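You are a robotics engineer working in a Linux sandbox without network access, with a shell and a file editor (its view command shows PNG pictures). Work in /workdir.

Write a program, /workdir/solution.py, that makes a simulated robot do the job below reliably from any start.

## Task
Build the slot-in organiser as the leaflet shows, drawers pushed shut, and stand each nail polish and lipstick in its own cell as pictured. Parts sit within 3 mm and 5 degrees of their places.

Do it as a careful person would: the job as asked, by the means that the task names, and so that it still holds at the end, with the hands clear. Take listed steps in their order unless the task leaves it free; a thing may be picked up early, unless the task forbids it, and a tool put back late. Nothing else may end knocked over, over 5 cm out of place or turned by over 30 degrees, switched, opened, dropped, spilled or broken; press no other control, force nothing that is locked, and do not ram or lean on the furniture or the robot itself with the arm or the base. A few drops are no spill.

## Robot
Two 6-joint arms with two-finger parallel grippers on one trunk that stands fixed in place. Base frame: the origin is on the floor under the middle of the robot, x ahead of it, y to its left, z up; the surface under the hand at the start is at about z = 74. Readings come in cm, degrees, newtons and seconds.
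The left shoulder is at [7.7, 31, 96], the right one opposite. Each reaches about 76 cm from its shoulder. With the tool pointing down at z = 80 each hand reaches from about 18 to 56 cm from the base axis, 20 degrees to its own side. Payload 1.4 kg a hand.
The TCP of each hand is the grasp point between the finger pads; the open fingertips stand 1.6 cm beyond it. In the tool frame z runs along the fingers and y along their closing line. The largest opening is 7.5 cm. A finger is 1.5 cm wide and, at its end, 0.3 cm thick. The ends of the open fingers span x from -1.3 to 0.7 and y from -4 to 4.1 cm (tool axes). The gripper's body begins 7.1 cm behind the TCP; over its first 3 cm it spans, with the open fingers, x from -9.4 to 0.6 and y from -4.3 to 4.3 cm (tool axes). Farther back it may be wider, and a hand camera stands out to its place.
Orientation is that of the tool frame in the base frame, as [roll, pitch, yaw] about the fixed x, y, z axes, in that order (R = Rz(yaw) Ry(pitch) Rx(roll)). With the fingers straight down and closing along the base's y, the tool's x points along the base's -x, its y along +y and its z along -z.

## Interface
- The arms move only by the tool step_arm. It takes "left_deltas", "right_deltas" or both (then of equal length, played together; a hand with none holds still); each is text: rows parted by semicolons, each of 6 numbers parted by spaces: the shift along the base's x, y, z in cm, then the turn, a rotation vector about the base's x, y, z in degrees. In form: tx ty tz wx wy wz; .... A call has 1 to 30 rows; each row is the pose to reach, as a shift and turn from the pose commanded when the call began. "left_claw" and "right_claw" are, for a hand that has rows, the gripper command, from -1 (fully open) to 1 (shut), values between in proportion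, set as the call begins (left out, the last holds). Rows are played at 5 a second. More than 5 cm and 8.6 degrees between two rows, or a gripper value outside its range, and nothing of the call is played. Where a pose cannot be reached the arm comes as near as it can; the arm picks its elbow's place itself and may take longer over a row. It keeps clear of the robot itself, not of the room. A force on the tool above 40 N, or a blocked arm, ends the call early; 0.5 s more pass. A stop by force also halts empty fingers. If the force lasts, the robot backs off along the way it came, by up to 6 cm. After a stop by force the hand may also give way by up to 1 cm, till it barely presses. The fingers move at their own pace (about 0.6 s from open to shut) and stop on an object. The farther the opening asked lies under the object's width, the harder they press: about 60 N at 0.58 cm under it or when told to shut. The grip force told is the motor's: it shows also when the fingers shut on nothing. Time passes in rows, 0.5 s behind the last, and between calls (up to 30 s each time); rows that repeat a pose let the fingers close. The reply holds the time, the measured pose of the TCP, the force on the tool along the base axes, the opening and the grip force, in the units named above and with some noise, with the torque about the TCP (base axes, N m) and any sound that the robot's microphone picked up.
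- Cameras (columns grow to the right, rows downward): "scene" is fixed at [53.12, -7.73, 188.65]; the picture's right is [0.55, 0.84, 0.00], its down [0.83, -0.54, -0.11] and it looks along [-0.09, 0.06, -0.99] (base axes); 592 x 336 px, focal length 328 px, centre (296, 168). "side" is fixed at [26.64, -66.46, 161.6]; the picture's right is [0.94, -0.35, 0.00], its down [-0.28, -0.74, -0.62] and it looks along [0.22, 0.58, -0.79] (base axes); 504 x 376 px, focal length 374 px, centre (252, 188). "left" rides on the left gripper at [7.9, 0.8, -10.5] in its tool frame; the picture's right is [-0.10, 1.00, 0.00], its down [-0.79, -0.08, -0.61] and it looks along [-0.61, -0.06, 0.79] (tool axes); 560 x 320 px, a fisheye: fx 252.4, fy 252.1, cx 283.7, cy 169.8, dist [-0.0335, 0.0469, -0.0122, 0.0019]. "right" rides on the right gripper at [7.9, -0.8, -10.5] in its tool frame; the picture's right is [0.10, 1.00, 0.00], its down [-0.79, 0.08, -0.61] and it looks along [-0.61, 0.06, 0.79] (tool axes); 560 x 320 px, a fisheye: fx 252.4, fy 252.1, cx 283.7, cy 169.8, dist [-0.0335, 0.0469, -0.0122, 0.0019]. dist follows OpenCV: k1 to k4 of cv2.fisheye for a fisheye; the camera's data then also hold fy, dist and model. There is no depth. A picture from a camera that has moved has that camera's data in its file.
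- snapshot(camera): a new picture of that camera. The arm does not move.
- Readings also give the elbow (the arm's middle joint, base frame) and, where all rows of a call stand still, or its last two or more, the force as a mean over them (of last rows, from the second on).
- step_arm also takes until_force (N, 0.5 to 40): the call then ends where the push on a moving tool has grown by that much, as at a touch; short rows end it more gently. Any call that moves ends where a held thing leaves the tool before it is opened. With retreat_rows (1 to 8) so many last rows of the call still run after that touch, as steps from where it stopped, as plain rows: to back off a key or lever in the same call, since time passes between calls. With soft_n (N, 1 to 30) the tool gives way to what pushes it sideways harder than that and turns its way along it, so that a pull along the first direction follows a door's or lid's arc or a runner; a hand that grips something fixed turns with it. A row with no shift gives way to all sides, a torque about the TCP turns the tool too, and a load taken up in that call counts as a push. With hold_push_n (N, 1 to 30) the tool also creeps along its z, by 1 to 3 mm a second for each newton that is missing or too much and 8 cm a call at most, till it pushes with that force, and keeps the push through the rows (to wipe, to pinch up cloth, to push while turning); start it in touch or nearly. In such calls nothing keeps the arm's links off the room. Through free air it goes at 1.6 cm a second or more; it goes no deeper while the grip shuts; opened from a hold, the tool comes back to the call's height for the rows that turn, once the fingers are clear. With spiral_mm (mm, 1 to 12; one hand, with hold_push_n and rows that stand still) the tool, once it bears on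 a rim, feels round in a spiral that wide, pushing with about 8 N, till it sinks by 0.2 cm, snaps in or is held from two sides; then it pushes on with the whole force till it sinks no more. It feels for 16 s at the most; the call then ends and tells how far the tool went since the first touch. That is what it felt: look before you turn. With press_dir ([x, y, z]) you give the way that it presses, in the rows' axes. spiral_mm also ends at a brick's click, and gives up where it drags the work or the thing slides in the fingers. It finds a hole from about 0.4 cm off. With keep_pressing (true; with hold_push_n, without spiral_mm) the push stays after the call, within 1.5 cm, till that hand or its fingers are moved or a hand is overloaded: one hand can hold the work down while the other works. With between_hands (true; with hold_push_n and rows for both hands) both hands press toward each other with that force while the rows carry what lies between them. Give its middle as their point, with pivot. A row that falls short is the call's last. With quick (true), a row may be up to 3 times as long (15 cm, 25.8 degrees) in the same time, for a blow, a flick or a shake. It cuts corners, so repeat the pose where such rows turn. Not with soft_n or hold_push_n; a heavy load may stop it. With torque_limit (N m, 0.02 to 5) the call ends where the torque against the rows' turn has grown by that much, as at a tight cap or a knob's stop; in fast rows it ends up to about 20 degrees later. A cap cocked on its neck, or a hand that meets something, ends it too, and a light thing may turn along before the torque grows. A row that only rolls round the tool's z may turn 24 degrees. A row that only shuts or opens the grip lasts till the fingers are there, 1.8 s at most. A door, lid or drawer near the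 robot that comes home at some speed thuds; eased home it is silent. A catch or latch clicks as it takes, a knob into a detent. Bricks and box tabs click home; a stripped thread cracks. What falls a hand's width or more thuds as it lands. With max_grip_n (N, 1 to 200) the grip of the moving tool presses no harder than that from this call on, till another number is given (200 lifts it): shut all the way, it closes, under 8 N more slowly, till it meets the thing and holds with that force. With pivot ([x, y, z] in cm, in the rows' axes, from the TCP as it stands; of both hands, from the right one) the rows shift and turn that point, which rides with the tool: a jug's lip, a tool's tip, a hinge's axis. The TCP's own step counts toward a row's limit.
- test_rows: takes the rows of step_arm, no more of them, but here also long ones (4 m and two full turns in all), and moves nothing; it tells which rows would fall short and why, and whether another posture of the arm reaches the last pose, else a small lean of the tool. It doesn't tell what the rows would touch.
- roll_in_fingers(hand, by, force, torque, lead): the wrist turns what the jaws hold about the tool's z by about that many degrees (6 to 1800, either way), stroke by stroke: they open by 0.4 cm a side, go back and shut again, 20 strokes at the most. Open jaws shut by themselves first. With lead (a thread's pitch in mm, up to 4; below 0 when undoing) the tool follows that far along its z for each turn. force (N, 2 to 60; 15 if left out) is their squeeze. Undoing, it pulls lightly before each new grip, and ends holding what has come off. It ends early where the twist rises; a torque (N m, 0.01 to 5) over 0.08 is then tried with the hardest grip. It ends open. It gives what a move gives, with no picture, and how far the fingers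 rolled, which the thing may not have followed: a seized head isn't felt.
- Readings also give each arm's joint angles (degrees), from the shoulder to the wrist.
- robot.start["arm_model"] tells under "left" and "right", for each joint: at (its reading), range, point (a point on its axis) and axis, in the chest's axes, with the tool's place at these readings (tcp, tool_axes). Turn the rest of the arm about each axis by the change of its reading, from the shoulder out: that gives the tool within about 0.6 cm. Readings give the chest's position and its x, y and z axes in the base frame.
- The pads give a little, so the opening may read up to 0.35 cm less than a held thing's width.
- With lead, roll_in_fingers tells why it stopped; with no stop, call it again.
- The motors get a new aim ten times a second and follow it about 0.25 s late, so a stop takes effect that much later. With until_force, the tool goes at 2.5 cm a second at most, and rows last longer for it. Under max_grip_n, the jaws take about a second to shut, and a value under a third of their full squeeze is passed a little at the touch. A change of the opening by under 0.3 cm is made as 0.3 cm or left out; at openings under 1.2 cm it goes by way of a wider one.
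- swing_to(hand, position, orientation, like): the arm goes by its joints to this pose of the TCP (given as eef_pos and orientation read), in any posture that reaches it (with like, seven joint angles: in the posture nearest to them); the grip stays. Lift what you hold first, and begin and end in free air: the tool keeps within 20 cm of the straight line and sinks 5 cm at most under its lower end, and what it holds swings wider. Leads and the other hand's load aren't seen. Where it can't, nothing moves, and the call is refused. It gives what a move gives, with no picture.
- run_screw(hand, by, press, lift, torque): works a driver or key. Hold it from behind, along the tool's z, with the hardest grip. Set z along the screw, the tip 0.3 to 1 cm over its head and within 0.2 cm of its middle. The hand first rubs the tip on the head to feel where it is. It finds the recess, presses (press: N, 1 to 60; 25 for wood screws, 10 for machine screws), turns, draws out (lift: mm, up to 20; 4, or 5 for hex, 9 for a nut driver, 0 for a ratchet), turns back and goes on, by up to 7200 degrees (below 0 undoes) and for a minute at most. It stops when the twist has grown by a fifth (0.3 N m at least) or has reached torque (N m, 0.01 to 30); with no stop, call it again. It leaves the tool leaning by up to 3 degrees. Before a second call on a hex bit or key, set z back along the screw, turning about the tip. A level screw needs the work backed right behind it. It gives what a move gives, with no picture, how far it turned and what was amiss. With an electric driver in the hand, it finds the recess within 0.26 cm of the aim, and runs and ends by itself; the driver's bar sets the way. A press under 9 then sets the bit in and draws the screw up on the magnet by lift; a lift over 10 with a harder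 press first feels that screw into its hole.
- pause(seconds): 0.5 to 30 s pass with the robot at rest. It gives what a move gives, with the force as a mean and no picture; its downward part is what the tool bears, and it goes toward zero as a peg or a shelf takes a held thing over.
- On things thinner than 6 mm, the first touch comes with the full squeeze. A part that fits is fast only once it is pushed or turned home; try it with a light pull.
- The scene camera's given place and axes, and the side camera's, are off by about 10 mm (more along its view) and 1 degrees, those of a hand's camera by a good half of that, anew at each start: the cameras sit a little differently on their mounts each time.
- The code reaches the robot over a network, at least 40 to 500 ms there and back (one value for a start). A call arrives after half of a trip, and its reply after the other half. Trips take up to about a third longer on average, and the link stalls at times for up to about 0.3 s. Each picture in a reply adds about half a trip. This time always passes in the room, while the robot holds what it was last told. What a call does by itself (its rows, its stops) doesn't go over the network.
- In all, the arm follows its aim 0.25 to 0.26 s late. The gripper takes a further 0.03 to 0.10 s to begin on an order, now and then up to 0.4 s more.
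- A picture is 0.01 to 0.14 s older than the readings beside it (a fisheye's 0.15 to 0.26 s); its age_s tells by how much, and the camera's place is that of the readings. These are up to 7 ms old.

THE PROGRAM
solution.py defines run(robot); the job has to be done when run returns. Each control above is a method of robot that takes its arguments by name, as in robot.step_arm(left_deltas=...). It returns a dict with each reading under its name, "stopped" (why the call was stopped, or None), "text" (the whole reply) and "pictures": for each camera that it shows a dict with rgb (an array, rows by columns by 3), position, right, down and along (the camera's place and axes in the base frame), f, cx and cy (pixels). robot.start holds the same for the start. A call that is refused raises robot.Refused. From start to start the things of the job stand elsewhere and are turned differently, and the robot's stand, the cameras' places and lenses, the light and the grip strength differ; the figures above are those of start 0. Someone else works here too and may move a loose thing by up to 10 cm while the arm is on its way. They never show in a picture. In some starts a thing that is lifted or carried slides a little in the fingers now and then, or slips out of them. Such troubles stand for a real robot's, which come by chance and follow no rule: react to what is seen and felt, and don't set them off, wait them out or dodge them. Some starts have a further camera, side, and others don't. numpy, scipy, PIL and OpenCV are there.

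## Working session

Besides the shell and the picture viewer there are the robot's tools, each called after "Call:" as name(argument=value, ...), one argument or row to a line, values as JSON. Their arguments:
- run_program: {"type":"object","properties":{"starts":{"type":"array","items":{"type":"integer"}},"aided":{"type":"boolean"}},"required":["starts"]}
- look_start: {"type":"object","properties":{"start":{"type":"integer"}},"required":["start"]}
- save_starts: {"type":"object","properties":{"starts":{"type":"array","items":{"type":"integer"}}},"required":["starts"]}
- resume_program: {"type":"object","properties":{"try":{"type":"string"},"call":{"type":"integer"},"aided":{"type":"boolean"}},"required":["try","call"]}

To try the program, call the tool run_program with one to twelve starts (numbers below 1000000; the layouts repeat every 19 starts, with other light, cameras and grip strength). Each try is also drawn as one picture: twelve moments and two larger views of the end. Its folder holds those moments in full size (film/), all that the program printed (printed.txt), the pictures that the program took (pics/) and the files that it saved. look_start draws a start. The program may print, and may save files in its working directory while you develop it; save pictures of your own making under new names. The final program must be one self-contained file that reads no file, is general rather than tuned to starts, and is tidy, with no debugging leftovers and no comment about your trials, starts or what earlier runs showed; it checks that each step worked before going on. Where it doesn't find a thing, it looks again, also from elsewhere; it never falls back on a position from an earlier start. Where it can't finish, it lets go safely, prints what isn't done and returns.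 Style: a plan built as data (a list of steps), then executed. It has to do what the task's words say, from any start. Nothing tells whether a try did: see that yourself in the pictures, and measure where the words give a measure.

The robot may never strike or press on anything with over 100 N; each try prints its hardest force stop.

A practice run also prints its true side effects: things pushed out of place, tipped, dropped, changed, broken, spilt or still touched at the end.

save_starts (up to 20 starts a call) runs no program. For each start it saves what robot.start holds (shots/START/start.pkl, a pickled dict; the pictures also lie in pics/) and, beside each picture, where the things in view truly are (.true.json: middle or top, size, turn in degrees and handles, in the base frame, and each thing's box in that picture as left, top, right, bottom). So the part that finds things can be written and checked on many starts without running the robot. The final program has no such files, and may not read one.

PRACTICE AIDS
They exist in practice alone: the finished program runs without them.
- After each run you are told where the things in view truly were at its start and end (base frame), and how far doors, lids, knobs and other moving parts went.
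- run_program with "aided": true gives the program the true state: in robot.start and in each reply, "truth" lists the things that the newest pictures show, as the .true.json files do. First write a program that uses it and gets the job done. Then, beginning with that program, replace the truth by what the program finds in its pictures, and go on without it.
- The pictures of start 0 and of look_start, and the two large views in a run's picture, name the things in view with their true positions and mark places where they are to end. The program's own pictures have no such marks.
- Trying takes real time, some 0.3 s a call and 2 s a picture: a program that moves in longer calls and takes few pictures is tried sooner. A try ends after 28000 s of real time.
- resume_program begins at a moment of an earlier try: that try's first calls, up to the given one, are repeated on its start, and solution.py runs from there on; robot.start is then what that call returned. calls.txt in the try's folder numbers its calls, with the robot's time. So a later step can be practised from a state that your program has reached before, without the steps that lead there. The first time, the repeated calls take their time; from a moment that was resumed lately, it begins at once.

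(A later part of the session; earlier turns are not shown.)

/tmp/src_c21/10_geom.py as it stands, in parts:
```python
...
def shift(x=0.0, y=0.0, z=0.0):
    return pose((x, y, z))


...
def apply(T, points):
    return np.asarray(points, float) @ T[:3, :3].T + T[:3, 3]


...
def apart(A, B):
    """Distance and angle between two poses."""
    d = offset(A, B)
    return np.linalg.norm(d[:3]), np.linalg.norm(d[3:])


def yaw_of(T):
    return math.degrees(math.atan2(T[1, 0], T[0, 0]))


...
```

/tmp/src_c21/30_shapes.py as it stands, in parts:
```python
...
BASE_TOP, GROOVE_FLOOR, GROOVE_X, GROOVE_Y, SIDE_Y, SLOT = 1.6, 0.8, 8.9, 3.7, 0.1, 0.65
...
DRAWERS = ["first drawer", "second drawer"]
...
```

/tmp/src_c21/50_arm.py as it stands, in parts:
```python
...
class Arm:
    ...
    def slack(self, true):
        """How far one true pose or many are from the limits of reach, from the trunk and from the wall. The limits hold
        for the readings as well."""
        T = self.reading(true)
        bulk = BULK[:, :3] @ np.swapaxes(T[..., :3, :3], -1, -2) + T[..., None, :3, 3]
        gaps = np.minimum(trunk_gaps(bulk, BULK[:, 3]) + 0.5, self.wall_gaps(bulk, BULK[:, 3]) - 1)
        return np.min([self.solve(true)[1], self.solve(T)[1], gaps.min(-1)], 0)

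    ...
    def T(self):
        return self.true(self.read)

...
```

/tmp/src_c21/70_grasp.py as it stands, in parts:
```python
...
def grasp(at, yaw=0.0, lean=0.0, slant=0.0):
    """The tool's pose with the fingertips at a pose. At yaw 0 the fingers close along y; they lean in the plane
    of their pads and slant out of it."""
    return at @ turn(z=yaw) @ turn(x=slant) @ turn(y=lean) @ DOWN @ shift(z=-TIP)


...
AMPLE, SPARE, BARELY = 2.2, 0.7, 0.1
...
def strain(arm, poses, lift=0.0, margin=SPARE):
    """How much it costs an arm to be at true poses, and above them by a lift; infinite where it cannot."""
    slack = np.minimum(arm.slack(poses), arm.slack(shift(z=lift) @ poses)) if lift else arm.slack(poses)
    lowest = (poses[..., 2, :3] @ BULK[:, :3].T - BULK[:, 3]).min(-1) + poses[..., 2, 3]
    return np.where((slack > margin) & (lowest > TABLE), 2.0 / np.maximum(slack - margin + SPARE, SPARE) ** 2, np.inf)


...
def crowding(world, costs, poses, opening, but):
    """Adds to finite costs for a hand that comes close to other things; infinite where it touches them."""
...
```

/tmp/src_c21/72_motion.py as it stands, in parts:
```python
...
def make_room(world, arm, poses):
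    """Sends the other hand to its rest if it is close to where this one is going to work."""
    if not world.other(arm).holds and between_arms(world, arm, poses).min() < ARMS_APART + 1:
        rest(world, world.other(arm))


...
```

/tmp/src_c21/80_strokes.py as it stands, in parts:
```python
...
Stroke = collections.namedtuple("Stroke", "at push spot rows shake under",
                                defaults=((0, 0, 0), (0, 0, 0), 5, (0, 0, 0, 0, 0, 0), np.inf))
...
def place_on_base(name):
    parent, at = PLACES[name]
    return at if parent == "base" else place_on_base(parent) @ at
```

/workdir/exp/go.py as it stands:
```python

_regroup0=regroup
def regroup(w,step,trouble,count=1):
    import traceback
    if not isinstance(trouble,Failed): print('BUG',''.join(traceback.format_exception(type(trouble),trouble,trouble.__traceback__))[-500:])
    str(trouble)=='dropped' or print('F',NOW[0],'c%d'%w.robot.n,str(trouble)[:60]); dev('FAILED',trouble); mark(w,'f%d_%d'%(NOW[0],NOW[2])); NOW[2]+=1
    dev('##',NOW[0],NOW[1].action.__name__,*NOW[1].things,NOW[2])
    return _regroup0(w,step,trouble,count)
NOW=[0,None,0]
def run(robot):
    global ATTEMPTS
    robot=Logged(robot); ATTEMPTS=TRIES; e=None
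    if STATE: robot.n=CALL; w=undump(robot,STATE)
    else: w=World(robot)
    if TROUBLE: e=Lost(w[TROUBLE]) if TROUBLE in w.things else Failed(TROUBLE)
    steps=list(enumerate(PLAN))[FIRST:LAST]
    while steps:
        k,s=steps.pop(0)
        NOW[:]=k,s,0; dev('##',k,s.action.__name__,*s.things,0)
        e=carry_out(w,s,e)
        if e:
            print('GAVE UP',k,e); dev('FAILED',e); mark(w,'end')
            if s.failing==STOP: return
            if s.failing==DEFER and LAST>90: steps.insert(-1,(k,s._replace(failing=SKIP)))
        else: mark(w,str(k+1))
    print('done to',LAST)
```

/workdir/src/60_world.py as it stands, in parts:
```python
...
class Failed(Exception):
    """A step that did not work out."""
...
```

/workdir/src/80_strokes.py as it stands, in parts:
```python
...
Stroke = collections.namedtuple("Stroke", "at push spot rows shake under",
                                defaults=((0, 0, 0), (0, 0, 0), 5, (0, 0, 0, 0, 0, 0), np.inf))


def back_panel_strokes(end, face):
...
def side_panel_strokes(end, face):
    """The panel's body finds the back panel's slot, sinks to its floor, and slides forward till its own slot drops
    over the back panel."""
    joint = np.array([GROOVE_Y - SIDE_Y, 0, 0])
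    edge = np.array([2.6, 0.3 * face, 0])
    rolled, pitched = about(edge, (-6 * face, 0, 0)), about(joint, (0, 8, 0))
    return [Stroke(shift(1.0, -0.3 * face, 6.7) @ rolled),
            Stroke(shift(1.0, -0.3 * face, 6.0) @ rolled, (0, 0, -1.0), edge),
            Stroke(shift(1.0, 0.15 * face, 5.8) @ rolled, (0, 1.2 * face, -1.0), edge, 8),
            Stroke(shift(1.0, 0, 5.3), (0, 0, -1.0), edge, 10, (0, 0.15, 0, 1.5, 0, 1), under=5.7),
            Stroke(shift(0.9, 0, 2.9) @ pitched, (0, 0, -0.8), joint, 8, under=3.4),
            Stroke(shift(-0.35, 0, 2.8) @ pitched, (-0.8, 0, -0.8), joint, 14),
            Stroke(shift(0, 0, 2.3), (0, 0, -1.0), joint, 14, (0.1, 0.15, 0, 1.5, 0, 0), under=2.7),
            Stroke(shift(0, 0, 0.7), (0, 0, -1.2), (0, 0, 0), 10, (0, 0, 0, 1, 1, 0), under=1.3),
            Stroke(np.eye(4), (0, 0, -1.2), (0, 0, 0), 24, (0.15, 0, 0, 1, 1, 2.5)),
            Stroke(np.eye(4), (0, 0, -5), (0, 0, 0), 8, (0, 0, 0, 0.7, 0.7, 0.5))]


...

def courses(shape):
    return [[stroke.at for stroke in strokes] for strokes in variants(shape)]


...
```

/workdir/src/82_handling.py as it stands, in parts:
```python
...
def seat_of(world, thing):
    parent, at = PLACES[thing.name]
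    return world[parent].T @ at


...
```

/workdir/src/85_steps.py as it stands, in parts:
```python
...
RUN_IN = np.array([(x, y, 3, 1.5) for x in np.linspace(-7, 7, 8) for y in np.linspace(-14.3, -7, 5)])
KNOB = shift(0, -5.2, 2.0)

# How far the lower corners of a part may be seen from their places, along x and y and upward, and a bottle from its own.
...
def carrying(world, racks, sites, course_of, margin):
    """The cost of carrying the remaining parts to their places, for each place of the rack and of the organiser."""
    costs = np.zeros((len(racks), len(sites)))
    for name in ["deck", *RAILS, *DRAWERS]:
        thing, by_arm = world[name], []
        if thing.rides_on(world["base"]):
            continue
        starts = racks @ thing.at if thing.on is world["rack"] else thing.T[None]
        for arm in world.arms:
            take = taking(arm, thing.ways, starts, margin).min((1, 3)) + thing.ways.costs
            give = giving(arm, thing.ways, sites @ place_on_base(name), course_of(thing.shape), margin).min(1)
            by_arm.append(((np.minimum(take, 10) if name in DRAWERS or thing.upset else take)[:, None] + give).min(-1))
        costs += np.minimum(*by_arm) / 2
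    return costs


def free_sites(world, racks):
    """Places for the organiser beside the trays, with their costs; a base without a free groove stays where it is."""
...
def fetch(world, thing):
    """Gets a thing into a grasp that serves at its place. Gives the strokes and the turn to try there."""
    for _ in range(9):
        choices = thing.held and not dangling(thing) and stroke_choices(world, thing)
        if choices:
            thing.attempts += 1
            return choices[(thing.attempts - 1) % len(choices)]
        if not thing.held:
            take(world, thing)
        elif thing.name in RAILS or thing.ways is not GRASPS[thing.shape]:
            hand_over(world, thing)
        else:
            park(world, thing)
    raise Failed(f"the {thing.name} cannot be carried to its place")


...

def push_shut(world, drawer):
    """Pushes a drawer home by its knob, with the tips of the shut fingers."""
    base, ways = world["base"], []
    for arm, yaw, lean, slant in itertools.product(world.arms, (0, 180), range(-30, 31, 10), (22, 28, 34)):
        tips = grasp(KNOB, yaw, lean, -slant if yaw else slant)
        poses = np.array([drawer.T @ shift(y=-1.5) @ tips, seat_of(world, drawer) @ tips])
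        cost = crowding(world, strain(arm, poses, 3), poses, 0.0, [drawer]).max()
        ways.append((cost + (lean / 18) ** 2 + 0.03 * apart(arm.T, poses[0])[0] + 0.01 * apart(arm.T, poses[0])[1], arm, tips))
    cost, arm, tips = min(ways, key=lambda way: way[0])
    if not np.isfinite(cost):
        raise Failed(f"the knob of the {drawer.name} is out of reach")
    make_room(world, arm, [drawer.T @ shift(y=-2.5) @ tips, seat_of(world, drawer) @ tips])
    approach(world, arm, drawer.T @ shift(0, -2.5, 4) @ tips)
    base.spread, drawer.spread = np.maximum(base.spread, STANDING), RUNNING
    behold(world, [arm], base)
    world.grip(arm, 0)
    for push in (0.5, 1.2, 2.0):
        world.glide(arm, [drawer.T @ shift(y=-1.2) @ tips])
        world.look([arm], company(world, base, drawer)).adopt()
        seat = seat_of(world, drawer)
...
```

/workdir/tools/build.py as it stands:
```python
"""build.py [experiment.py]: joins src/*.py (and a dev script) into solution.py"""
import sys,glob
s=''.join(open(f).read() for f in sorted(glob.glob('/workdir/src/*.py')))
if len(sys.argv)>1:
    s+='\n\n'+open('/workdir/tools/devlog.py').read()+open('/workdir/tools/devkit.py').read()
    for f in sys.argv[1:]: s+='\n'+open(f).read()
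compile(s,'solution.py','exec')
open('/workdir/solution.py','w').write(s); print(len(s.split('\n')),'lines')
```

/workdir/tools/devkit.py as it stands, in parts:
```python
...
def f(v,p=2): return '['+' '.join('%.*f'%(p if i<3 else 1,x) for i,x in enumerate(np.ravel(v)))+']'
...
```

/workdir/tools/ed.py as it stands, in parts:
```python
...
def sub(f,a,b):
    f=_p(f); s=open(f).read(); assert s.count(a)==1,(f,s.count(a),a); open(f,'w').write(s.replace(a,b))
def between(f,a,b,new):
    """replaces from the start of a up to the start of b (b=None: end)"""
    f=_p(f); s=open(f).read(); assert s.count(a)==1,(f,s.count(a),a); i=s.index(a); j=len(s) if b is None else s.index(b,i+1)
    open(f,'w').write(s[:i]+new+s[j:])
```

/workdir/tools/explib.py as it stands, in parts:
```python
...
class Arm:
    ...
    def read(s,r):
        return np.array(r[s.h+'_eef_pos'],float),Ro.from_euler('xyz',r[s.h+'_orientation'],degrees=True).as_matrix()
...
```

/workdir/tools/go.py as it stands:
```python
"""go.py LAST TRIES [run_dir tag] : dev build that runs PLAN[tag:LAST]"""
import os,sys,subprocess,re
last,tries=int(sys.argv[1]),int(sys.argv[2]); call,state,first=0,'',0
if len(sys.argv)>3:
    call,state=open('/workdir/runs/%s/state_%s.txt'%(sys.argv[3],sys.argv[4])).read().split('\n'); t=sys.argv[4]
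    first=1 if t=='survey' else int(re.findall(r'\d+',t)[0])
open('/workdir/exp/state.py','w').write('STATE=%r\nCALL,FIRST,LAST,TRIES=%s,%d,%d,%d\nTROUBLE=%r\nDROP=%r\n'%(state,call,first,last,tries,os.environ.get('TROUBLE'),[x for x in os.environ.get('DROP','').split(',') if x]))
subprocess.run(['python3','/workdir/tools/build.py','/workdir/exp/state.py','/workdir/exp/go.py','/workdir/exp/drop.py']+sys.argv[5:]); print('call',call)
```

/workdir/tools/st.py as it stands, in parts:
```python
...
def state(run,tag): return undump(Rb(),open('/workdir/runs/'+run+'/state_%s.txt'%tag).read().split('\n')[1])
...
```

```bash
cd /workdir && cat > /tmp/e.py <<'E'
exec(open('/workdir/tools/ed.py').read())
sub('80_strokes','''    over the back panel."""
    joint = np.array([GROOVE_Y - SIDE_Y, 0, 0])
''','''    over the back panel. It is shaken as it slides, so that it does not wedge."""
    joint, firm = np.array([GROOVE_Y - SIDE_Y, 0, 0]), end < 0
''')
sub('80_strokes','''(-0.8, 0, -0.8), joint, 14),
            Stroke(shift(0, 0, 2.3), (0, 0, -1.0), joint,''','''(-0.8, 0, -0.8), joint, 22, (0, 0.15, 0, 1.5, 0, 1)),
            Stroke(shift(-0.25 * firm, 0, 2.3), (-0.6 * firm, 0, -1.0), joint,''')
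sub('80_strokes','''def courses(shape):''','''def livelier(stroke):
    """A stroke that is longer and shaken more if it pushes, for a part that has stuck several times."""
    return stroke._replace(rows=stroke.rows + 8, shake=np.add(stroke.shake, JIGGLE)) if any(stroke.push) else stroke


def courses(shape):''')
sub('80_strokes','''(0, 0, 0, 0, 0, 0), np.inf))
''','''(0, 0, 0, 0, 0, 0), np.inf))
JIGGLE = (0.05, 0.05, 0, 1, 0, 0.7)
''')
sub('85_steps','''            return choices[(thing.attempts - 1) % len(choices)]
''','''            strokes, turned = choices[(thing.attempts - 1) % len(choices)]
            stubborn = thing.attempts > 4 and isinstance(thing.shape, Solid)
            return list(map(livelier, strokes)) if stubborn else strokes, turned
''')
E
python3 /tmp/e.py; sed -n 1,94p src/50_arm.py; cat > /tmp/t4.py <<'E'
exec(open('/workdir/tools/st.py').read())
w=state('055_start153','12'); d=w['second drawer']; print(f(w.site[:3,3]),yaw_of(w.site),f(w['base'].T[:3,3]),yaw_of(w['base'].T), f(apply(d.T,KNOB[:3,3])))
for tag in '3 5 6 7 8 10 11'.split():
    v=state('055_start153',tag); print(tag,f(v['base'].T[:3,3]),'%.1f'%yaw_of(v['base'].T))
rows=[]
for arm,yaw,lean,slant in itertools.product(w.arms,(0,180),range(-50,51,10),(10,16,22,28,34)):
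    tips = grasp(KNOB, yaw, lean, -slant if yaw else slant)
    poses = np.array([d.T @ shift(y=-1.5) @ tips, seat_of(w, d) @ tips])
    rows.append((min(arm.slack(poses).min(),arm.slack(shift(z=3)@poses).min()),arm.name,yaw,lean,slant,arm.slack(poses),arm.slack(shift(z=3)@poses),crowding(w,np.zeros(2),poses,0.0,[d])))
for r in sorted(rows,key=lambda r:-r[0])[:60]:
    if np.isfinite(r[-1]).all(): print(*r)
E
python3 /tmp/t4.py
```

```text
# ----------------------------------------------------------------------------------------------
# The arms
# ----------------------------------------------------------------------------------------------

DOWN = turn(y=180)
LIMITS = np.array([[-148, 173], [-88, 118], [22, 175], [-88, 88], [2, 178], [-118, 118]], float)
UPPER_ARM, FOREARM, ELBOW_SET = 26.4, math.hypot(24.5, 6), math.degrees(math.atan2(6, 24.5))
WRIST = np.array([-4.4, 0, -16.63])
STIFFNESS = np.array([80, 80, 80, 10, 10, 10]) * RAD  # N m for a degree that a joint trails its command
FRICTION = np.array([0.12, 0.33, 0.12, 0.18, 0.2, 0.22])  # degrees that a joint trails as it moves
REST = np.array([-40.0, -15.0, 105.0, 80.0, 90.0, 0.0])


@functools.lru_cache
def hand_balls(opening):
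    """Balls (x, y, z, radius) that fill the fingers, the gripper and its camera, in the tool's axes."""
    x0, x1, thick, z = np.array(FINGER)[::-1].T
    balls = []
    for at in (1.4, 0.9, 0.4, -0.3, -1.1, -2.1, -3.3, -4.7, -6.2):
        radius, low, high = np.interp(at, z, thick) / 2, np.interp(at, z, x0), np.interp(at, z, x1)
        across = np.linspace(low + radius, high - radius, max(3, round((high - low) / (2.2 * radius + 0.3))))
        balls += [(x, side * (opening / 2 + radius), at, radius) for x in across for side in (-1, 1)]
    balls += [(x, y, -8.6, 1.7) for x in (-7.9, -5.6, -3.2, -0.9) for y in (-3.2, -1.1, 1.1, 3.2)]
    balls += [(-4.4, y, -12, 3.6) for y in (-1.5, 1.5)] + [(2, 0, -12.5, 2.4), (5, 0, -13, 2.4), (8.5, 0, -11.5, 2.9)]
    return np.array(balls + [(*WRIST, 4.6)])


BULK = np.array([(x, y, -8.6, 1.7) for x in (-7.9, -0.9) for y in (-3.2, 3.2)] + [(8.5, 0, -11.5, 2.9), (-4.4, 0, -12, 4.6)])


def trunk_gaps(points, radii):
    """The distance from balls to the plate that the arms stand on and, unless they are the links', to the shoulders."""
    ahead, aside, above = points[..., 0] - 16.0, np.abs(points[..., 1]) - 30.0, points[..., 2] - 88.5
    plate = np.hypot(np.maximum(ahead, 0), np.maximum(above, 0)) + np.minimum(np.maximum(ahead, above), 0)
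    shoulder = np.sqrt((ahead + 8.5) ** 2 + aside**2 + (above - 7.5) ** 2) - 5.9
    return np.where(radii > 4, plate, np.minimum(plate, shoulder)) - radii


class Arm:
    """One arm: its kinematics, its readings, and how far the hand truly lies from them."""

    def __init__(self, name, start):
        self.name, self.side = name, 1 if name == "right" else -1
        self.foot, self.wall = np.array([6.0, -30.0 * self.side, 96.0]), -100.0 * self.side
        self.take(start)
        self.aim, self.sent = self.read.copy(), self.read.copy()
        self.joints, self.drag = self.solve(self.read)[0], np.zeros(6)
        self.push, self.spot, self.trim = np.zeros(3), np.zeros(3), np.zeros(3)
        self.lens = Picture(start["pictures"][name])
        self.given_mount = inv(self.read) @ self.lens.T
        self.mount = self.given_mount.copy()
        self.looks, self.errors = np.zeros((0, 4, 4)), np.zeros((0, 6))
        self.doubt = np.diag([0.5, 0.5, 0.5, 2.2, 2.2, 2.2]) ** 2
        self.seen_at = self.read.copy()
        self.holds, self.adrift = None, False

    def take(self, reply):
        """Takes over the readings of a reply."""
        angles = reply[self.name + "_orientation"]
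        self.read = pose(reply[self.name + "_eef_pos"], Rotation.from_euler("xyz", angles, degrees=True).as_matrix())
        self.opening = reply[self.name + "_grip_width"]
        self.squeeze = reply[self.name + "_gripper_force"]
        self.force = np.array(reply[self.name + "_wrist_force"], float)
        self.angles = reply[self.name + "_joint angles"]

    def solve(self, T):
        """Joint angles for one pose or many, and the slack to the limits of reach (about cm; below 0 if beyond)."""
        R = T[..., :3, :3]
        W = T[..., :3, 3] + R @ WRIST - self.foot
        phi = np.arctan2(W[..., 1], W[..., 0])
        c, s = np.cos(phi), np.sin(phi)
        out, across = c[..., None] * R[..., 0, :] + s[..., None] * R[..., 1, :], c[..., None] * R[..., 1, :]
        across = across - s[..., None] * R[..., 0, :]
        pitch = np.arctan2(-out[..., 2], -R[..., 2, 2])
        swing, roll = np.arcsin(np.clip(across[..., 2], -1, 1)), np.arctan2(-across[..., 0], across[..., 1])
        r, z = np.hypot(W[..., 0], W[..., 1]) - 2 + 7.4 * np.sin(pitch), W[..., 2] + 7.4 * np.cos(pitch)
        a, b, far = UPPER_ARM, FOREARM, np.hypot(r, z)
        span = np.minimum(far, a + b - 0.15)
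        shoulder = np.arctan2(r, z) - np.arccos(np.clip((a * a + span * span - b * b) / (2 * a * span), -1, 1))
        elbow = np.arccos(np.clip((span * span - a * a - b * b) / (2 * a * b), -1, 1)) + ELBOW_SET * RAD
        q = np.stack([self.side * phi, shoulder, elbow, pitch - shoulder - elbow + math.pi,
                      math.pi / 2 - self.side * swing, -self.side * roll], -1) / RAD
        room = np.minimum(q - LIMITS[:, 0] + (0, 0, 90, 0, 0, 0), LIMITS[:, 1] - q).min(-1)
        return q, np.minimum(a + b - far, room / 5)

    def slack(self, true):
        """How far one true pose or many are from the limits of reach, from the trunk and from the wall. The limits hold
        for the readings as well."""
        T = self.reading(true)
        bulk = BULK[:, :3] @ np.swapaxes(T[..., :3, :3], -1, -2) + T[..., None, :3, 3]
        gaps = np.minimum(trunk_gaps(bulk, BULK[:, 3]) + 0.5, self.wall_gaps(bulk, BULK[:, 3]) - 1)
        return np.min([self.solve(true)[1], self.solve(T)[1], gaps.min(-1)], 0)
[38.20 -6.44 74.00] -105.78334108639363 [38.14 -6.19 73.97] -106.05379247182731 [27.39 -7.67 77.50]
3 [38.20 -6.44 74.00] -105.8
5 [38.37 -6.14 73.98] -105.5
6 [38.27 -6.09 73.95] -105.8
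7 [38.15 -6.05 73.96] -106.1
8 [38.10 -6.03 73.97] -106.1
10 [38.18 -6.17 73.99] -106.0
11 [38.23 -6.16 73.97] -106.0
2.696788372809581 left 0 -30 10 [2.7  7.06] [4.52 8.06] [0.26 6.19]
2.0115226502014307 left 0 -20 10 [2.01 6.41] [3.86 7.36] [0.32 1.93]
1.8164999892714122 right 180 10 10 [1.82 5.98] [3.17 7.35] [0.24 5.46]
1.4047321831557646 left 0 -30 16 [1.4  5.84] [3.31 6.74] [0.43 2.94]
1.3577255420611947 left 0 -10 10 [1.36 5.85] [2.98 6.59] [0.38 1.79]
0.9539261272647181 left 0 0 10 [0.95 5.47] [1.91 5.84] [0.52 1.73]
0.7838661547385237 left 0 -20 16 [0.78 5.26] [2.73 6.1 ] [1.75 1.03]
0.6959629275880517 left 0 10 10 [0.7  4.18] [0.88 3.72] [1.3  4.14]
0.677026560668585 right 180 0 10 [0.68 5.21] [2.66 6.22] [0.25 1.74]
0.5445011509653681 right 180 10 16 [0.54 4.52] [2.15 6.  ] [0.29 1.61]
0.4998297132617515 right 180 20 22 [0.5  3.88] [2.   5.63] [0.37 5.03]
0.3216323937761765 left 0 -10 16 [0.32 4.83] [1.92 5.41] [2.86 0.97]
0.2207086893667516 left 0 -30 22 [0.22 4.73] [2.11 5.43] [4.   1.04]
0.2000005262305664 right 180 -30 10 [0.21 5.02] [0.2  5.01] [0.32 2.57]
0.1412606835693908 right 180 -10 10 [0.14 4.85] [1.1  5.26] [0.3  1.78]
0.062301542906665563 right 180 -20 10 [0.06 4.82] [0.07 4.81] [0.32 1.92]
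0.050998443635410284 left 0 0 16 [0.05 4.57] [0.89 4.8 ] [3.56 0.94]
-0.06405739391463494 left 0 10 16 [-0.06  4.46] [-0.02  4.47] [7.41 1.39]
-0.11053881379327346 left 0 -40 28 [-0.11  4.4 ] [1.13 4.76] [6.9  8.86]
-0.289557846973733 left 0 -20 22 [-0.29  4.22] [1.63 4.84] [6.56 0.71]
-0.3586397241734516 right 180 20 28 [-0.36  2.36] [1.28 4.2 ] [4.24 2.64]
-0.5715733564469554 right 180 10 22 [-0.57  3.07] [1.22 4.62] [1.87 0.83]
-0.5799017085888329 right 180 -30 16 [-0.56  4.22] [-0.58  4.23] [2.   1.17]
-0.6400248935401827 right 180 0 16 [-0.64  3.87] [1.58 4.92] [0.42 0.95]
```

```bash
cd /workdir && cat > /tmp/e.py <<'E'
exec(open('/workdir/tools/ed.py').read())
sub('85_steps','''KNOB = shift(0, -5.2, 2.0)
''','''
# Ways to set the shut fingertips before a drawer's knob, and their costs.
AT_KNOB, KNOB_COSTS = map(np.array, zip(*[
    (grasp(shift(0, -5.2, 2.0), yaw, lean, -slant if yaw else slant), (lean / 18) ** 2 + (max(0, 22 - slant) / 5) ** 2)
    for yaw, lean, slant in itertools.product((0, 180), range(-30, 31, 10), (10, 16, 22, 28, 34))]))
''')
sub('85_steps','''        costs += np.minimum(*by_arm) / 2
''','''        costs += np.minimum(*by_arm) / 2
        if name in DRAWERS:
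            tips = (sites @ place_on_base(name) @ shift(y=-4.7))[:, None] @ AT_KNOB
            costs += np.min([strain(arm, tips, margin=margin) + KNOB_COSTS for arm in world.arms], (0, 2)) / 2
''')
between('85_steps','''def push_shut(world, drawer):''','''    make_room(world, arm, [drawer.T @ shift(y=-2.5) @ tips''','''def way_to_push(world, drawer):
    """The hand that pushes a drawer shut, and its pose in the drawer's axes."""
    poses = np.array([drawer.T @ shift(y=-1.5), seat_of(world, drawer)])[:, None] @ AT_KNOB
    for margin in (SPARE, BARELY):
        costs = np.array([crowding(world, strain(arm, poses, 3, margin), poses, 0.0, [drawer]).max(0) + KNOB_COSTS
                          + [np.dot(apart(arm.T, T), (0.03, 0.01)) for T in poses[0]] for arm in world.arms])
        if np.isfinite(costs).any():
            side, index = np.unravel_index(np.argmin(costs), costs.shape)
            return world.arms[side], AT_KNOB[index]
    raise Failed(f"the knob of the {drawer.name} is out of reach")


def push_shut(world, drawer):
    """Pushes a drawer home by its knob, with the tips of the shut fingers."""
    base, (arm, tips) = world["base"], way_to_push(world, drawer)
''')
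E
cat tools/ed.py; python3 /tmp/e.py; grep -n "KNOB" src/*; sed -n '/^def way_to_push/,/^    raise Failed(f"the {drawer.name} does not/p' src/85_steps.py; (python3 tools/mock.py $(for i in 0 1 2 3 4 5 6 7 8 9; do echo st/$i/s.txt; done) > /tmp/m1.txt 2>&1 & python3 tools/mock.py $(for i in 10 11 12 13 14 15 16 17 18; do echo st/$i/s.txt; done) > /tmp/m2.txt 2>&1; wait); cat /tmp/m1.txt /tmp/m2.txt | cut -c1-200; python3 tools/go.py 13 9 055_start153 12
```

```text
def _p(f): return '/workdir/'+(f if '/' in f else 'src/%s.py'%f)
def sub(f,a,b):
    f=_p(f); s=open(f).read(); assert s.count(a)==1,(f,s.count(a),a); open(f,'w').write(s.replace(a,b))
def between(f,a,b,new):
    """replaces from the start of a up to the start of b (b=None: end)"""
    f=_p(f); s=open(f).read(); assert s.count(a)==1,(f,s.count(a),a); i=s.index(a); j=len(s) if b is None else s.index(b,i+1)
    open(f,'w').write(s[:i]+new+s[j:])
src/85_steps.py:12:AT_KNOB, KNOB_COSTS = map(np.array, zip(*[
src/85_steps.py:35:            tips = (sites @ place_on_base(name) @ shift(y=-4.7))[:, None] @ AT_KNOB
src/85_steps.py:36:            costs += np.min([strain(arm, tips, margin=margin) + KNOB_COSTS for arm in world.arms], (0, 2)) / 2
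src/85_steps.py:338:    poses = np.array([drawer.T @ shift(y=-1.5), seat_of(world, drawer)])[:, None] @ AT_KNOB
src/85_steps.py:340:        costs = np.array([crowding(world, strain(arm, poses, 3, margin), poses, 0.0, [drawer]).max(0) + KNOB_COSTS
src/85_steps.py:344:            return world.arms[side], AT_KNOB[index]
def way_to_push(world, drawer):
    """The hand that pushes a drawer shut, and its pose in the drawer's axes."""
    poses = np.array([drawer.T @ shift(y=-1.5), seat_of(world, drawer)])[:, None] @ AT_KNOB
    for margin in (SPARE, BARELY):
        costs = np.array([crowding(world, strain(arm, poses, 3, margin), poses, 0.0, [drawer]).max(0) + KNOB_COSTS
                          + [np.dot(apart(arm.T, T), (0.03, 0.01)) for T in poses[0]] for arm in world.arms])
        if np.isfinite(costs).any():
            side, index = np.unravel_index(np.argmin(costs), costs.shape)
            return world.arms[side], AT_KNOB[index]
    raise Failed(f"the knob of the {drawer.name} is out of reach")


def push_shut(world, drawer):
    """Pushes a drawer home by its knob, with the tips of the shut fingers."""
    base, (arm, tips) = world["base"], way_to_push(world, drawer)
    make_room(world, arm, [drawer.T @ shift(y=-2.5) @ tips, seat_of(world, drawer) @ tips])
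    approach(world, arm, drawer.T @ shift(0, -2.5, 4) @ tips)
    base.spread, drawer.spread = np.maximum(base.spread, STANDING), RUNNING
    behold(world, [arm], base)
    world.grip(arm, 0)
    for push in (0.5, 1.2, 2.0):
        world.glide(arm, [drawer.T @ shift(y=-1.2) @ tips])
        world.look([arm], company(world, base, drawer)).adopt()
        seat = seat_of(world, drawer)
        world.move(arm, [seat @ shift(y=0.15) @ tips], 0.3, rest=4, push=push * seat[:3, 1], spot=TIP * UP)
        drawer.at, base.spread = PLACES[drawer.name][1], np.maximum(base.spread, STANDING)
        try:
            behold(world, [arm], base)
        finally:
            gap = max(0.0, -offset(seat_of(world, drawer), arm.T @ inv(tips))[1])
            world.move(arm, [seat @ shift(0, -2.5 - gap, 1) @ tips], 0.6)
        drawer.put(base, PLACES[drawer.name][1] @ shift(y=-gap), SEATED)
        if gap < 0.15:
            return rest(world, arm)
    raise Failed(f"the {drawer.name} does not shut")
0 calls 297 pics 199 t 978 cpu 40 1:site(40,0|-90) pull 7.5 | 3:l:redlip l:rac
1 calls 300 pics 197 t 1012 cpu 41 1:site(40,-8|-105) pull 0.0 | 2:l:purlip r:bas r:yelpol
2 calls 309 pics 203 t 1019 cpu 38 1:site(44,2|-90) pull 12.0 | 3:l:redlip l:oralip l:rac
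3 calls 280 pics 189 t 953 cpu 38 1:site(40,-6|-105) pull 0.0
4 calls 310 pics 203 t 1039 cpu 42 1:site(42,0|-90) pull 13.5 | 2:r:secdra r:bas | 3:l:oralip l:rac
5 calls 305 pics 202 t 1026 cpu 48 1:site(40,0|-90) pull 7.5 | 2:r:bas r:bas | 9:r:firdra r:firdra
6 calls 333 pics 214 t 1094 cpu 49 1:site(42,0|-90) pull 13.5 | 2:r:secdra r:bas l:pinlip r:bas r:oralip | 3:l:redlip l:rac
7 calls 312 pics 203 t 1053 cpu 37 1:site(48,-12|-135) pull 15.0 | 2:r:yelpol r:bas | 3:r:oralip l:rac
8 calls 290 pics 193 t 962 cpu 42 1:site(39,-6|-105) pull 0.0 | 2:r:bas r:oralip
9 calls 317 pics 207 t 1052 cpu 47 1:site(40,4|-90) pull 7.5 | 2:l:secdra r:bas | 3:l:pinlip l:purlip l:rac
10 calls 307 pics 203 t 1028 cpu 42 1:site(42,4|-90) pull 12.0 | 7:r:firdra r:secdra r:dec
11 calls 339 pics 215 t 1110 cpu 47 1:site(40,-16|-135) pull 15.0 | 2:r:firdra r:bas r:pinlip r:purlip | 3:r:oralip l:rac | 9:r:firdra r:firdra
12 calls 318 pics 207 t 1056 cpu 44 1:site(44,2|-90) pull 13.5 | 2:r:secdra r:bas | 3:l:pinlip l:rac | 17:l:purlip l:rac
13 calls 349 pics 219 t 1159 cpu 44 1:site(48,-12|-135) pull 15.0 | 2:r:yelpol r:blupol r:bas r:pinlip r:purlip | 3:l:oralip l:rac | 7:r:secdra r:dec
14 calls 318 pics 207 t 1048 cpu 46 1:site(39,-4|-90) pull 9.0 | 3:l:redlip l:pinlip l:rac | 9:r:firdra r:firdra
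15 calls 341 pics 215 t 1147 cpu 48 1:site(40,-16|-135) pull 15.0 | 2:r:secdra r:bas r:pinlip | 3:l:purlip r:oralip l:rac | 9:r:firdra r:firdra
16 calls 327 pics 211 t 1071 cpu 49 1:site(40,-4|-90) pull 7.5 | 2:r:yelpol l:purlip r:bas | 3:l:redlip r:oralip l:rac
17 calls 309 pics 203 t 1028 cpu 45 1:site(40,2|-90) pull 7.5 | 2:l:yelpol r:bas | 3:l:oralip l:rac
18 calls 316 pics 206 t 1061 cpu 51 1:site(42,-2|-90) pull 15.0 | 2:r:bas r:bas | 3:l:redlip l:oralip l:rac
3598 lines
call 265
```

```bash
cd /workdir && head -c 600 solution.py && ls && tail -30 solution.py
```

```text
import collections
import functools
import itertools
import math

import cv2
import numpy as np
from scipy import ndimage
from scipy.spatial import ConvexHull, cKDTree
from scipy.spatial.distance import cdist
from scipy.spatial.transform import Rotation

# ----------------------------------------------------------------------------------------------
# Poses: 4 x 4 matrices, in centimetres and degrees
# ----------------------------------------------------------------------------------------------

RAD = math.pi / 180
UP = np.array([0.0, 0.0, 1.0])


def unit(v):
    v = np.asarray(v, float)
   exp
pics
runs
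shots
solution.py
src
st
start0
tools
v
def run(robot):
    global ATTEMPTS
    robot=Logged(robot); ATTEMPTS=TRIES; e=None
    if STATE: robot.n=CALL; w=undump(robot,STATE)
    else: w=World(robot)
    if TROUBLE: e=Lost(w[TROUBLE]) if TROUBLE in w.things else Failed(TROUBLE)
    steps=list(enumerate(PLAN))[FIRST:LAST]
    while steps:
        k,s=steps.pop(0)
        NOW[:]=k,s,0; dev('##',k,s.action.__name__,*s.things,0)
        e=carry_out(w,s,e)
        if e:
            print('GAVE UP',k,e); dev('FAILED',e); mark(w,'end')
            if s.failing==STOP: return
            if s.failing==DEFER and LAST>90: steps.insert(-1,(k,s._replace(failing=SKIP)))
        else: mark(w,str(k+1))
    print('done to',LAST)


_travel0=travel; DROPPED=set()
def travel(world,arm,goal):
    x=arm.holds
    if not x or x.name in DROPPED or not any(k in x.name for k in DROP): return _travel0(world,arm,goal)
    DROPPED.add(x.name); other=world.other(arm)
    poses=route(world,arm,goal,alone=not other.holds and not resting(other)); make_room(world,arm,poses)
    rows=paced(arm.aim,[arm.reading(T) for T in poses],3.0,7.0)
    rng=np.random.default_rng(int(abs(arm.read[0,3])*1000)); k=min(len(rows)-3,int(rng.choice([2,3,3,4,4,5,6,8,11])))
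    world.play(arm,rows[:k]); dev('  DROP',x.name,k,f(x.centre,1))
    world.play(arm,rows[k:k+3],claw=float(1-2*(x.ways.width+1.0)/7.55)); world.grip(arm,0); arm.adrift=True
    raise Blocked('dropped')
```

Call:
resume_program(
  try="055_start153",
  call=265,
)

```text
start 153: the program ran to its end; ended at 557 s after 9 calls; force stops 0; side effects: none; picture: runs/057_start153/film.png
truly, at the start (base frame, cm): organiser base middle [45.2, -2.8, 75.0], turned -19.0 degrees; back panel middle [58.7, 21.5, 77.5], turned -90.0 degrees; side panel middle [54.3, 27.8, 77.5], turned -90.0 degrees; side panel middle [54.3, 15.2, 77.5], turned -90.0 degrees; small drawer middle [41.2, -38.2, 76.7], turned 90.0 degrees; small drawer middle [41.5, -48.1, 76.7], turned -92.0 degrees; top deck middle [54.5, -42.6, 76.2], turned -92.0 degrees; long divider middle [49.9, 21.5, 76.0], turned -90.0 degrees; short divider middle [45.7, 27.5, 76.0], turned -90.0 degrees; short divider middle [45.7, 15.5, 76.0], turned -90.0 degrees; short divider middle [41.5, 21.5, 76.0], turned -90.0 degrees; teal nail polish middle [33.0, -44.6, 78.5], turned -92.0 degrees; yellow nail polish middle [33.4, -21.8, 78.0], turned 62.0 degrees; blue nail polish middle [32.8, -50.4, 78.5], turned -92.0 degrees; green nail polish middle [33.3, -38.8, 78.5], turned -92.0 degrees; red lipstick middle [38.4, 32.8, 78.2], turned 89.0 degrees
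truly, at the end (base frame, cm): organiser base middle [37.8, -5.8, 75.0], turned -106.0 degrees; back panel middle [41.4, -6.8, 77.8], turned -106.0 degrees; side panel middle [40.4, 2.7, 77.8], turned -17.0 degrees; side panel middle [35.4, -14.3, 77.8], turned -16.0 degrees; small drawer middle [37.6, -1.1, 77.8], turned -108.0 degrees; small drawer middle [35.1, -9.5, 77.8], turned -108.0 degrees; top deck middle [37.9, -5.8, 81.9], turned -106.0 degrees; long divider middle [49.9, 21.5, 76.0], turned -90.0 degrees; short divider middle [45.7, 27.5, 76.0], turned -90.0 degrees; short divider middle [45.7, 15.5, 76.0], turned -90.0 degrees; short divider middle [41.5, 21.5, 76.0], turned -90.0 degrees; teal nail polish middle [33.0, -44.6, 78.5], turned -92.0 degrees; yellow nail polish middle [33.4, -21.8, 78.0], turned 62.0 degrees; blue nail polish middle [32.8, -50.4, 78.5], turned -92.0 degrees; green nail polish middle [33.3, -38.8, 78.5], turned -92.0 degrees; red lipstick middle [38.4, 32.8, 78.2], turned 89.0 degrees
done to 13
```

```bash
cd /workdir && cat runs/057_start153/dev.txt | cut -c1-220; cat runs/057_start153/printed.txt; grep -n "def way_to_push" -A75 src/85_steps*
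```

```text
## 12 push_shut second drawer 0
    c266 t539 r n6 at[22.8 -5.0 83.0] off[0.00 0.04 -0.07 -0.1 0.3 0.1] F[0 1 0] w1.54/0
  L267 0.2s r[0.24 -0.03 0.08 -0.1 0.9 0.1] | bas 0.80/27 secdra 0.99/97 dec 0.89/334 rigsid 0.25/4
    c268 t541 r n4 at[22.8 -5.0 83.0] off[0.01 0.01 -0.10 0.2 -0.0 0.1] F[0 1 -0] w0.00/38
    c269 t544 r n10 at[24.1 -4.6 79.0] off[-0.08 -0.09 -0.07 -0.3 0.1 0.1] F[-0 -0 -0] w0.00/37
  L270 0.2s r[-0.04 0.03 -0.05 0.1 0.0 -0.1] | bas 0.83/38 secdra 0.99/118 dec 0.87/371 rigsid 0.47/6
    c271 t549 r n22 at[28.7 -5.9 79.0] off[-0.06 -0.07 -0.05 -0.3 0.1 0.1] F[-1 0 -0] w0.00/37
  L272 0.2s r[-0.10 0.03 -0.02 0.0 -0.0 -0.0] | bas 0.96/51 dec 0.90/352
    c273 t552 r n9 at[26.2 -5.2 80.0] off[0.08 0.04 -0.04 -0.2 0.1 0.1] F[0 1 -0] w0.00/37
    c274 t557 r n24 at[21.1 -42.4 103.1] off[0.16 0.10 0.01 -0.2 -0.1 0.2] F[0 -0 0] w0.00/37
== 13 call 274 cpu 4
done to 13
336:def way_to_push(world, drawer):
337-    """The hand that pushes a drawer shut, and its pose in the drawer's axes."""
338-    poses = np.array([drawer.T @ shift(y=-1.5), seat_of(world, drawer)])[:, None] @ AT_KNOB
339-    for margin in (SPARE, BARELY):
340-        costs = np.array([crowding(world, strain(arm, poses, 3, margin), poses, 0.0, [drawer]).max(0) + KNOB_COSTS
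341-                          + [np.dot(apart(arm.T, T), (0.03, 0.01)) for T in poses[0]] for arm in world.arms])
342-        if np.isfinite(costs).any():
343-            side, index = np.unravel_index(np.argmin(costs), costs.shape)
344-            return world.arms[side], AT_KNOB[index]
345-    raise Failed(f"the knob of the {drawer.name} is out of reach")
346-
347-
348-def push_shut(world, drawer):
349-    """Pushes a drawer home by its knob, with the tips of the shut fingers."""
350-    base, (arm, tips) = world["base"], way_to_push(world, drawer)
351-    make_room(world, arm, [drawer.T @ shift(y=-2.5) @ tips, seat_of(world, drawer) @ tips])
352-    approach(world, arm, drawer.T @ shift(0, -2.5, 4) @ tips)
353-    base.spread, drawer.spread = np.maximum(base.spread, STANDING), RUNNING
354-    behold(world, [arm], base)
355-    world.grip(arm, 0)
356-    for push in (0.5, 1.2, 2.0):
357-        world.glide(arm, [drawer.T @ shift(y=-1.2) @ tips])
358-        world.look([arm], company(world, base, drawer)).adopt()
359-        seat = seat_of(world, drawer)
360-        world.move(arm, [seat @ shift(y=0.15) @ tips], 0.3, rest=4, push=push * seat[:3, 1], spot=TIP * UP)
361-        drawer.at, base.spread = PLACES[drawer.name][1], np.maximum(base.spread, STANDING)
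362-        try:
363-            behold(world, [arm], base)
364-        finally:
365-            gap = max(0.0, -offset(seat_of(world, drawer), arm.T @ inv(tips))[1])
366-            world.move(arm, [seat @ shift(0, -2.5 - gap, 1) @ tips], 0.6)
367-        drawer.put(base, PLACES[drawer.name][1] @ shift(y=-gap), SEATED)
368-        if gap < 0.15:
369-            return rest(world, arm)
370-    raise Failed(f"the {drawer.name} does not shut")
```

View /workdir/runs/057_start153/film.png

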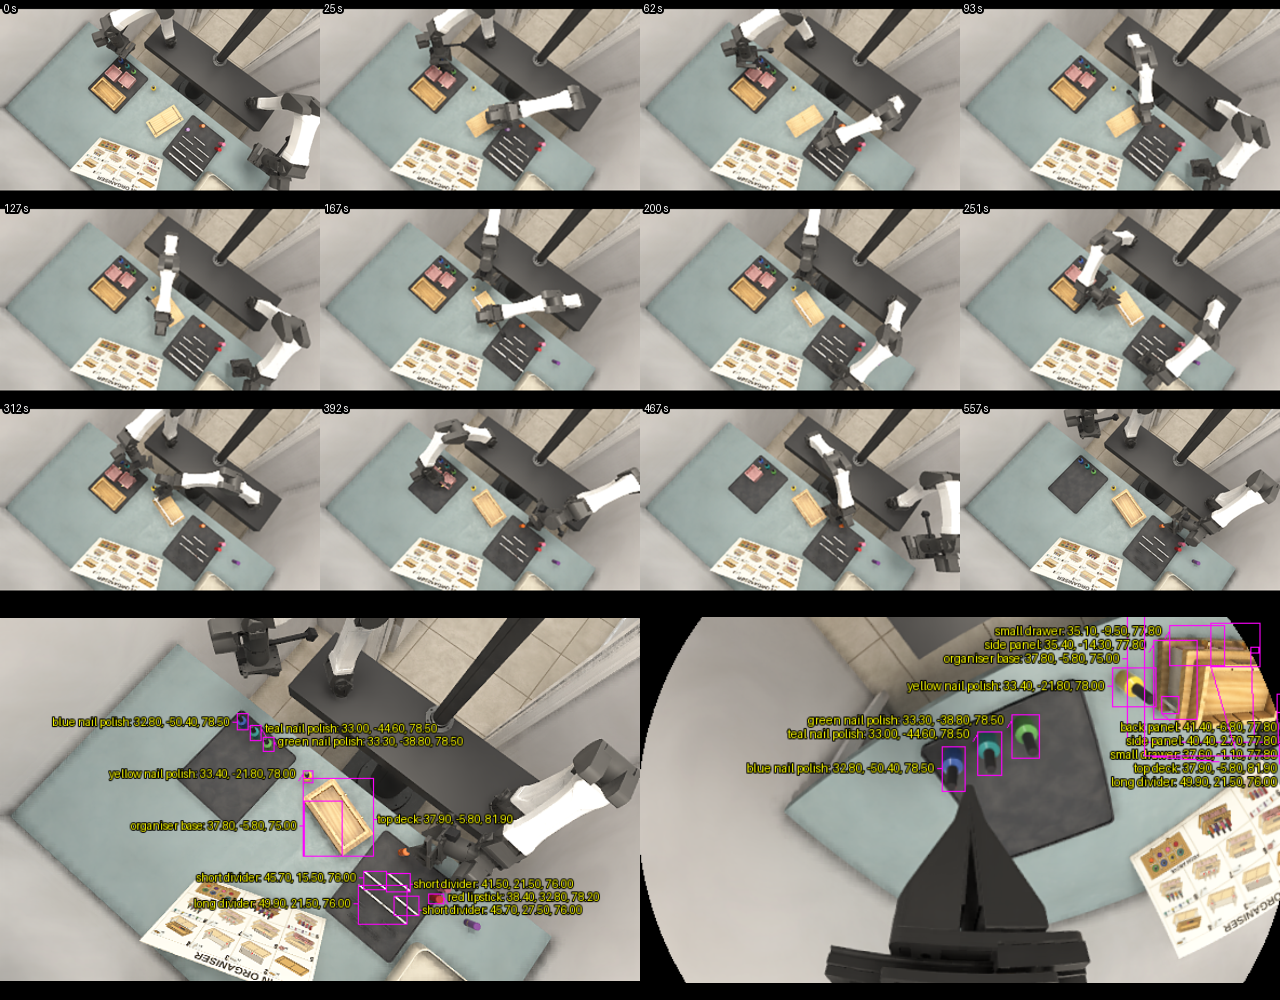

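```bash
cd /workdir && python3 tools/go.py 99 9 && wc -l solution.py
```

```text
3598 lines
call 0
3597 solution.py
```

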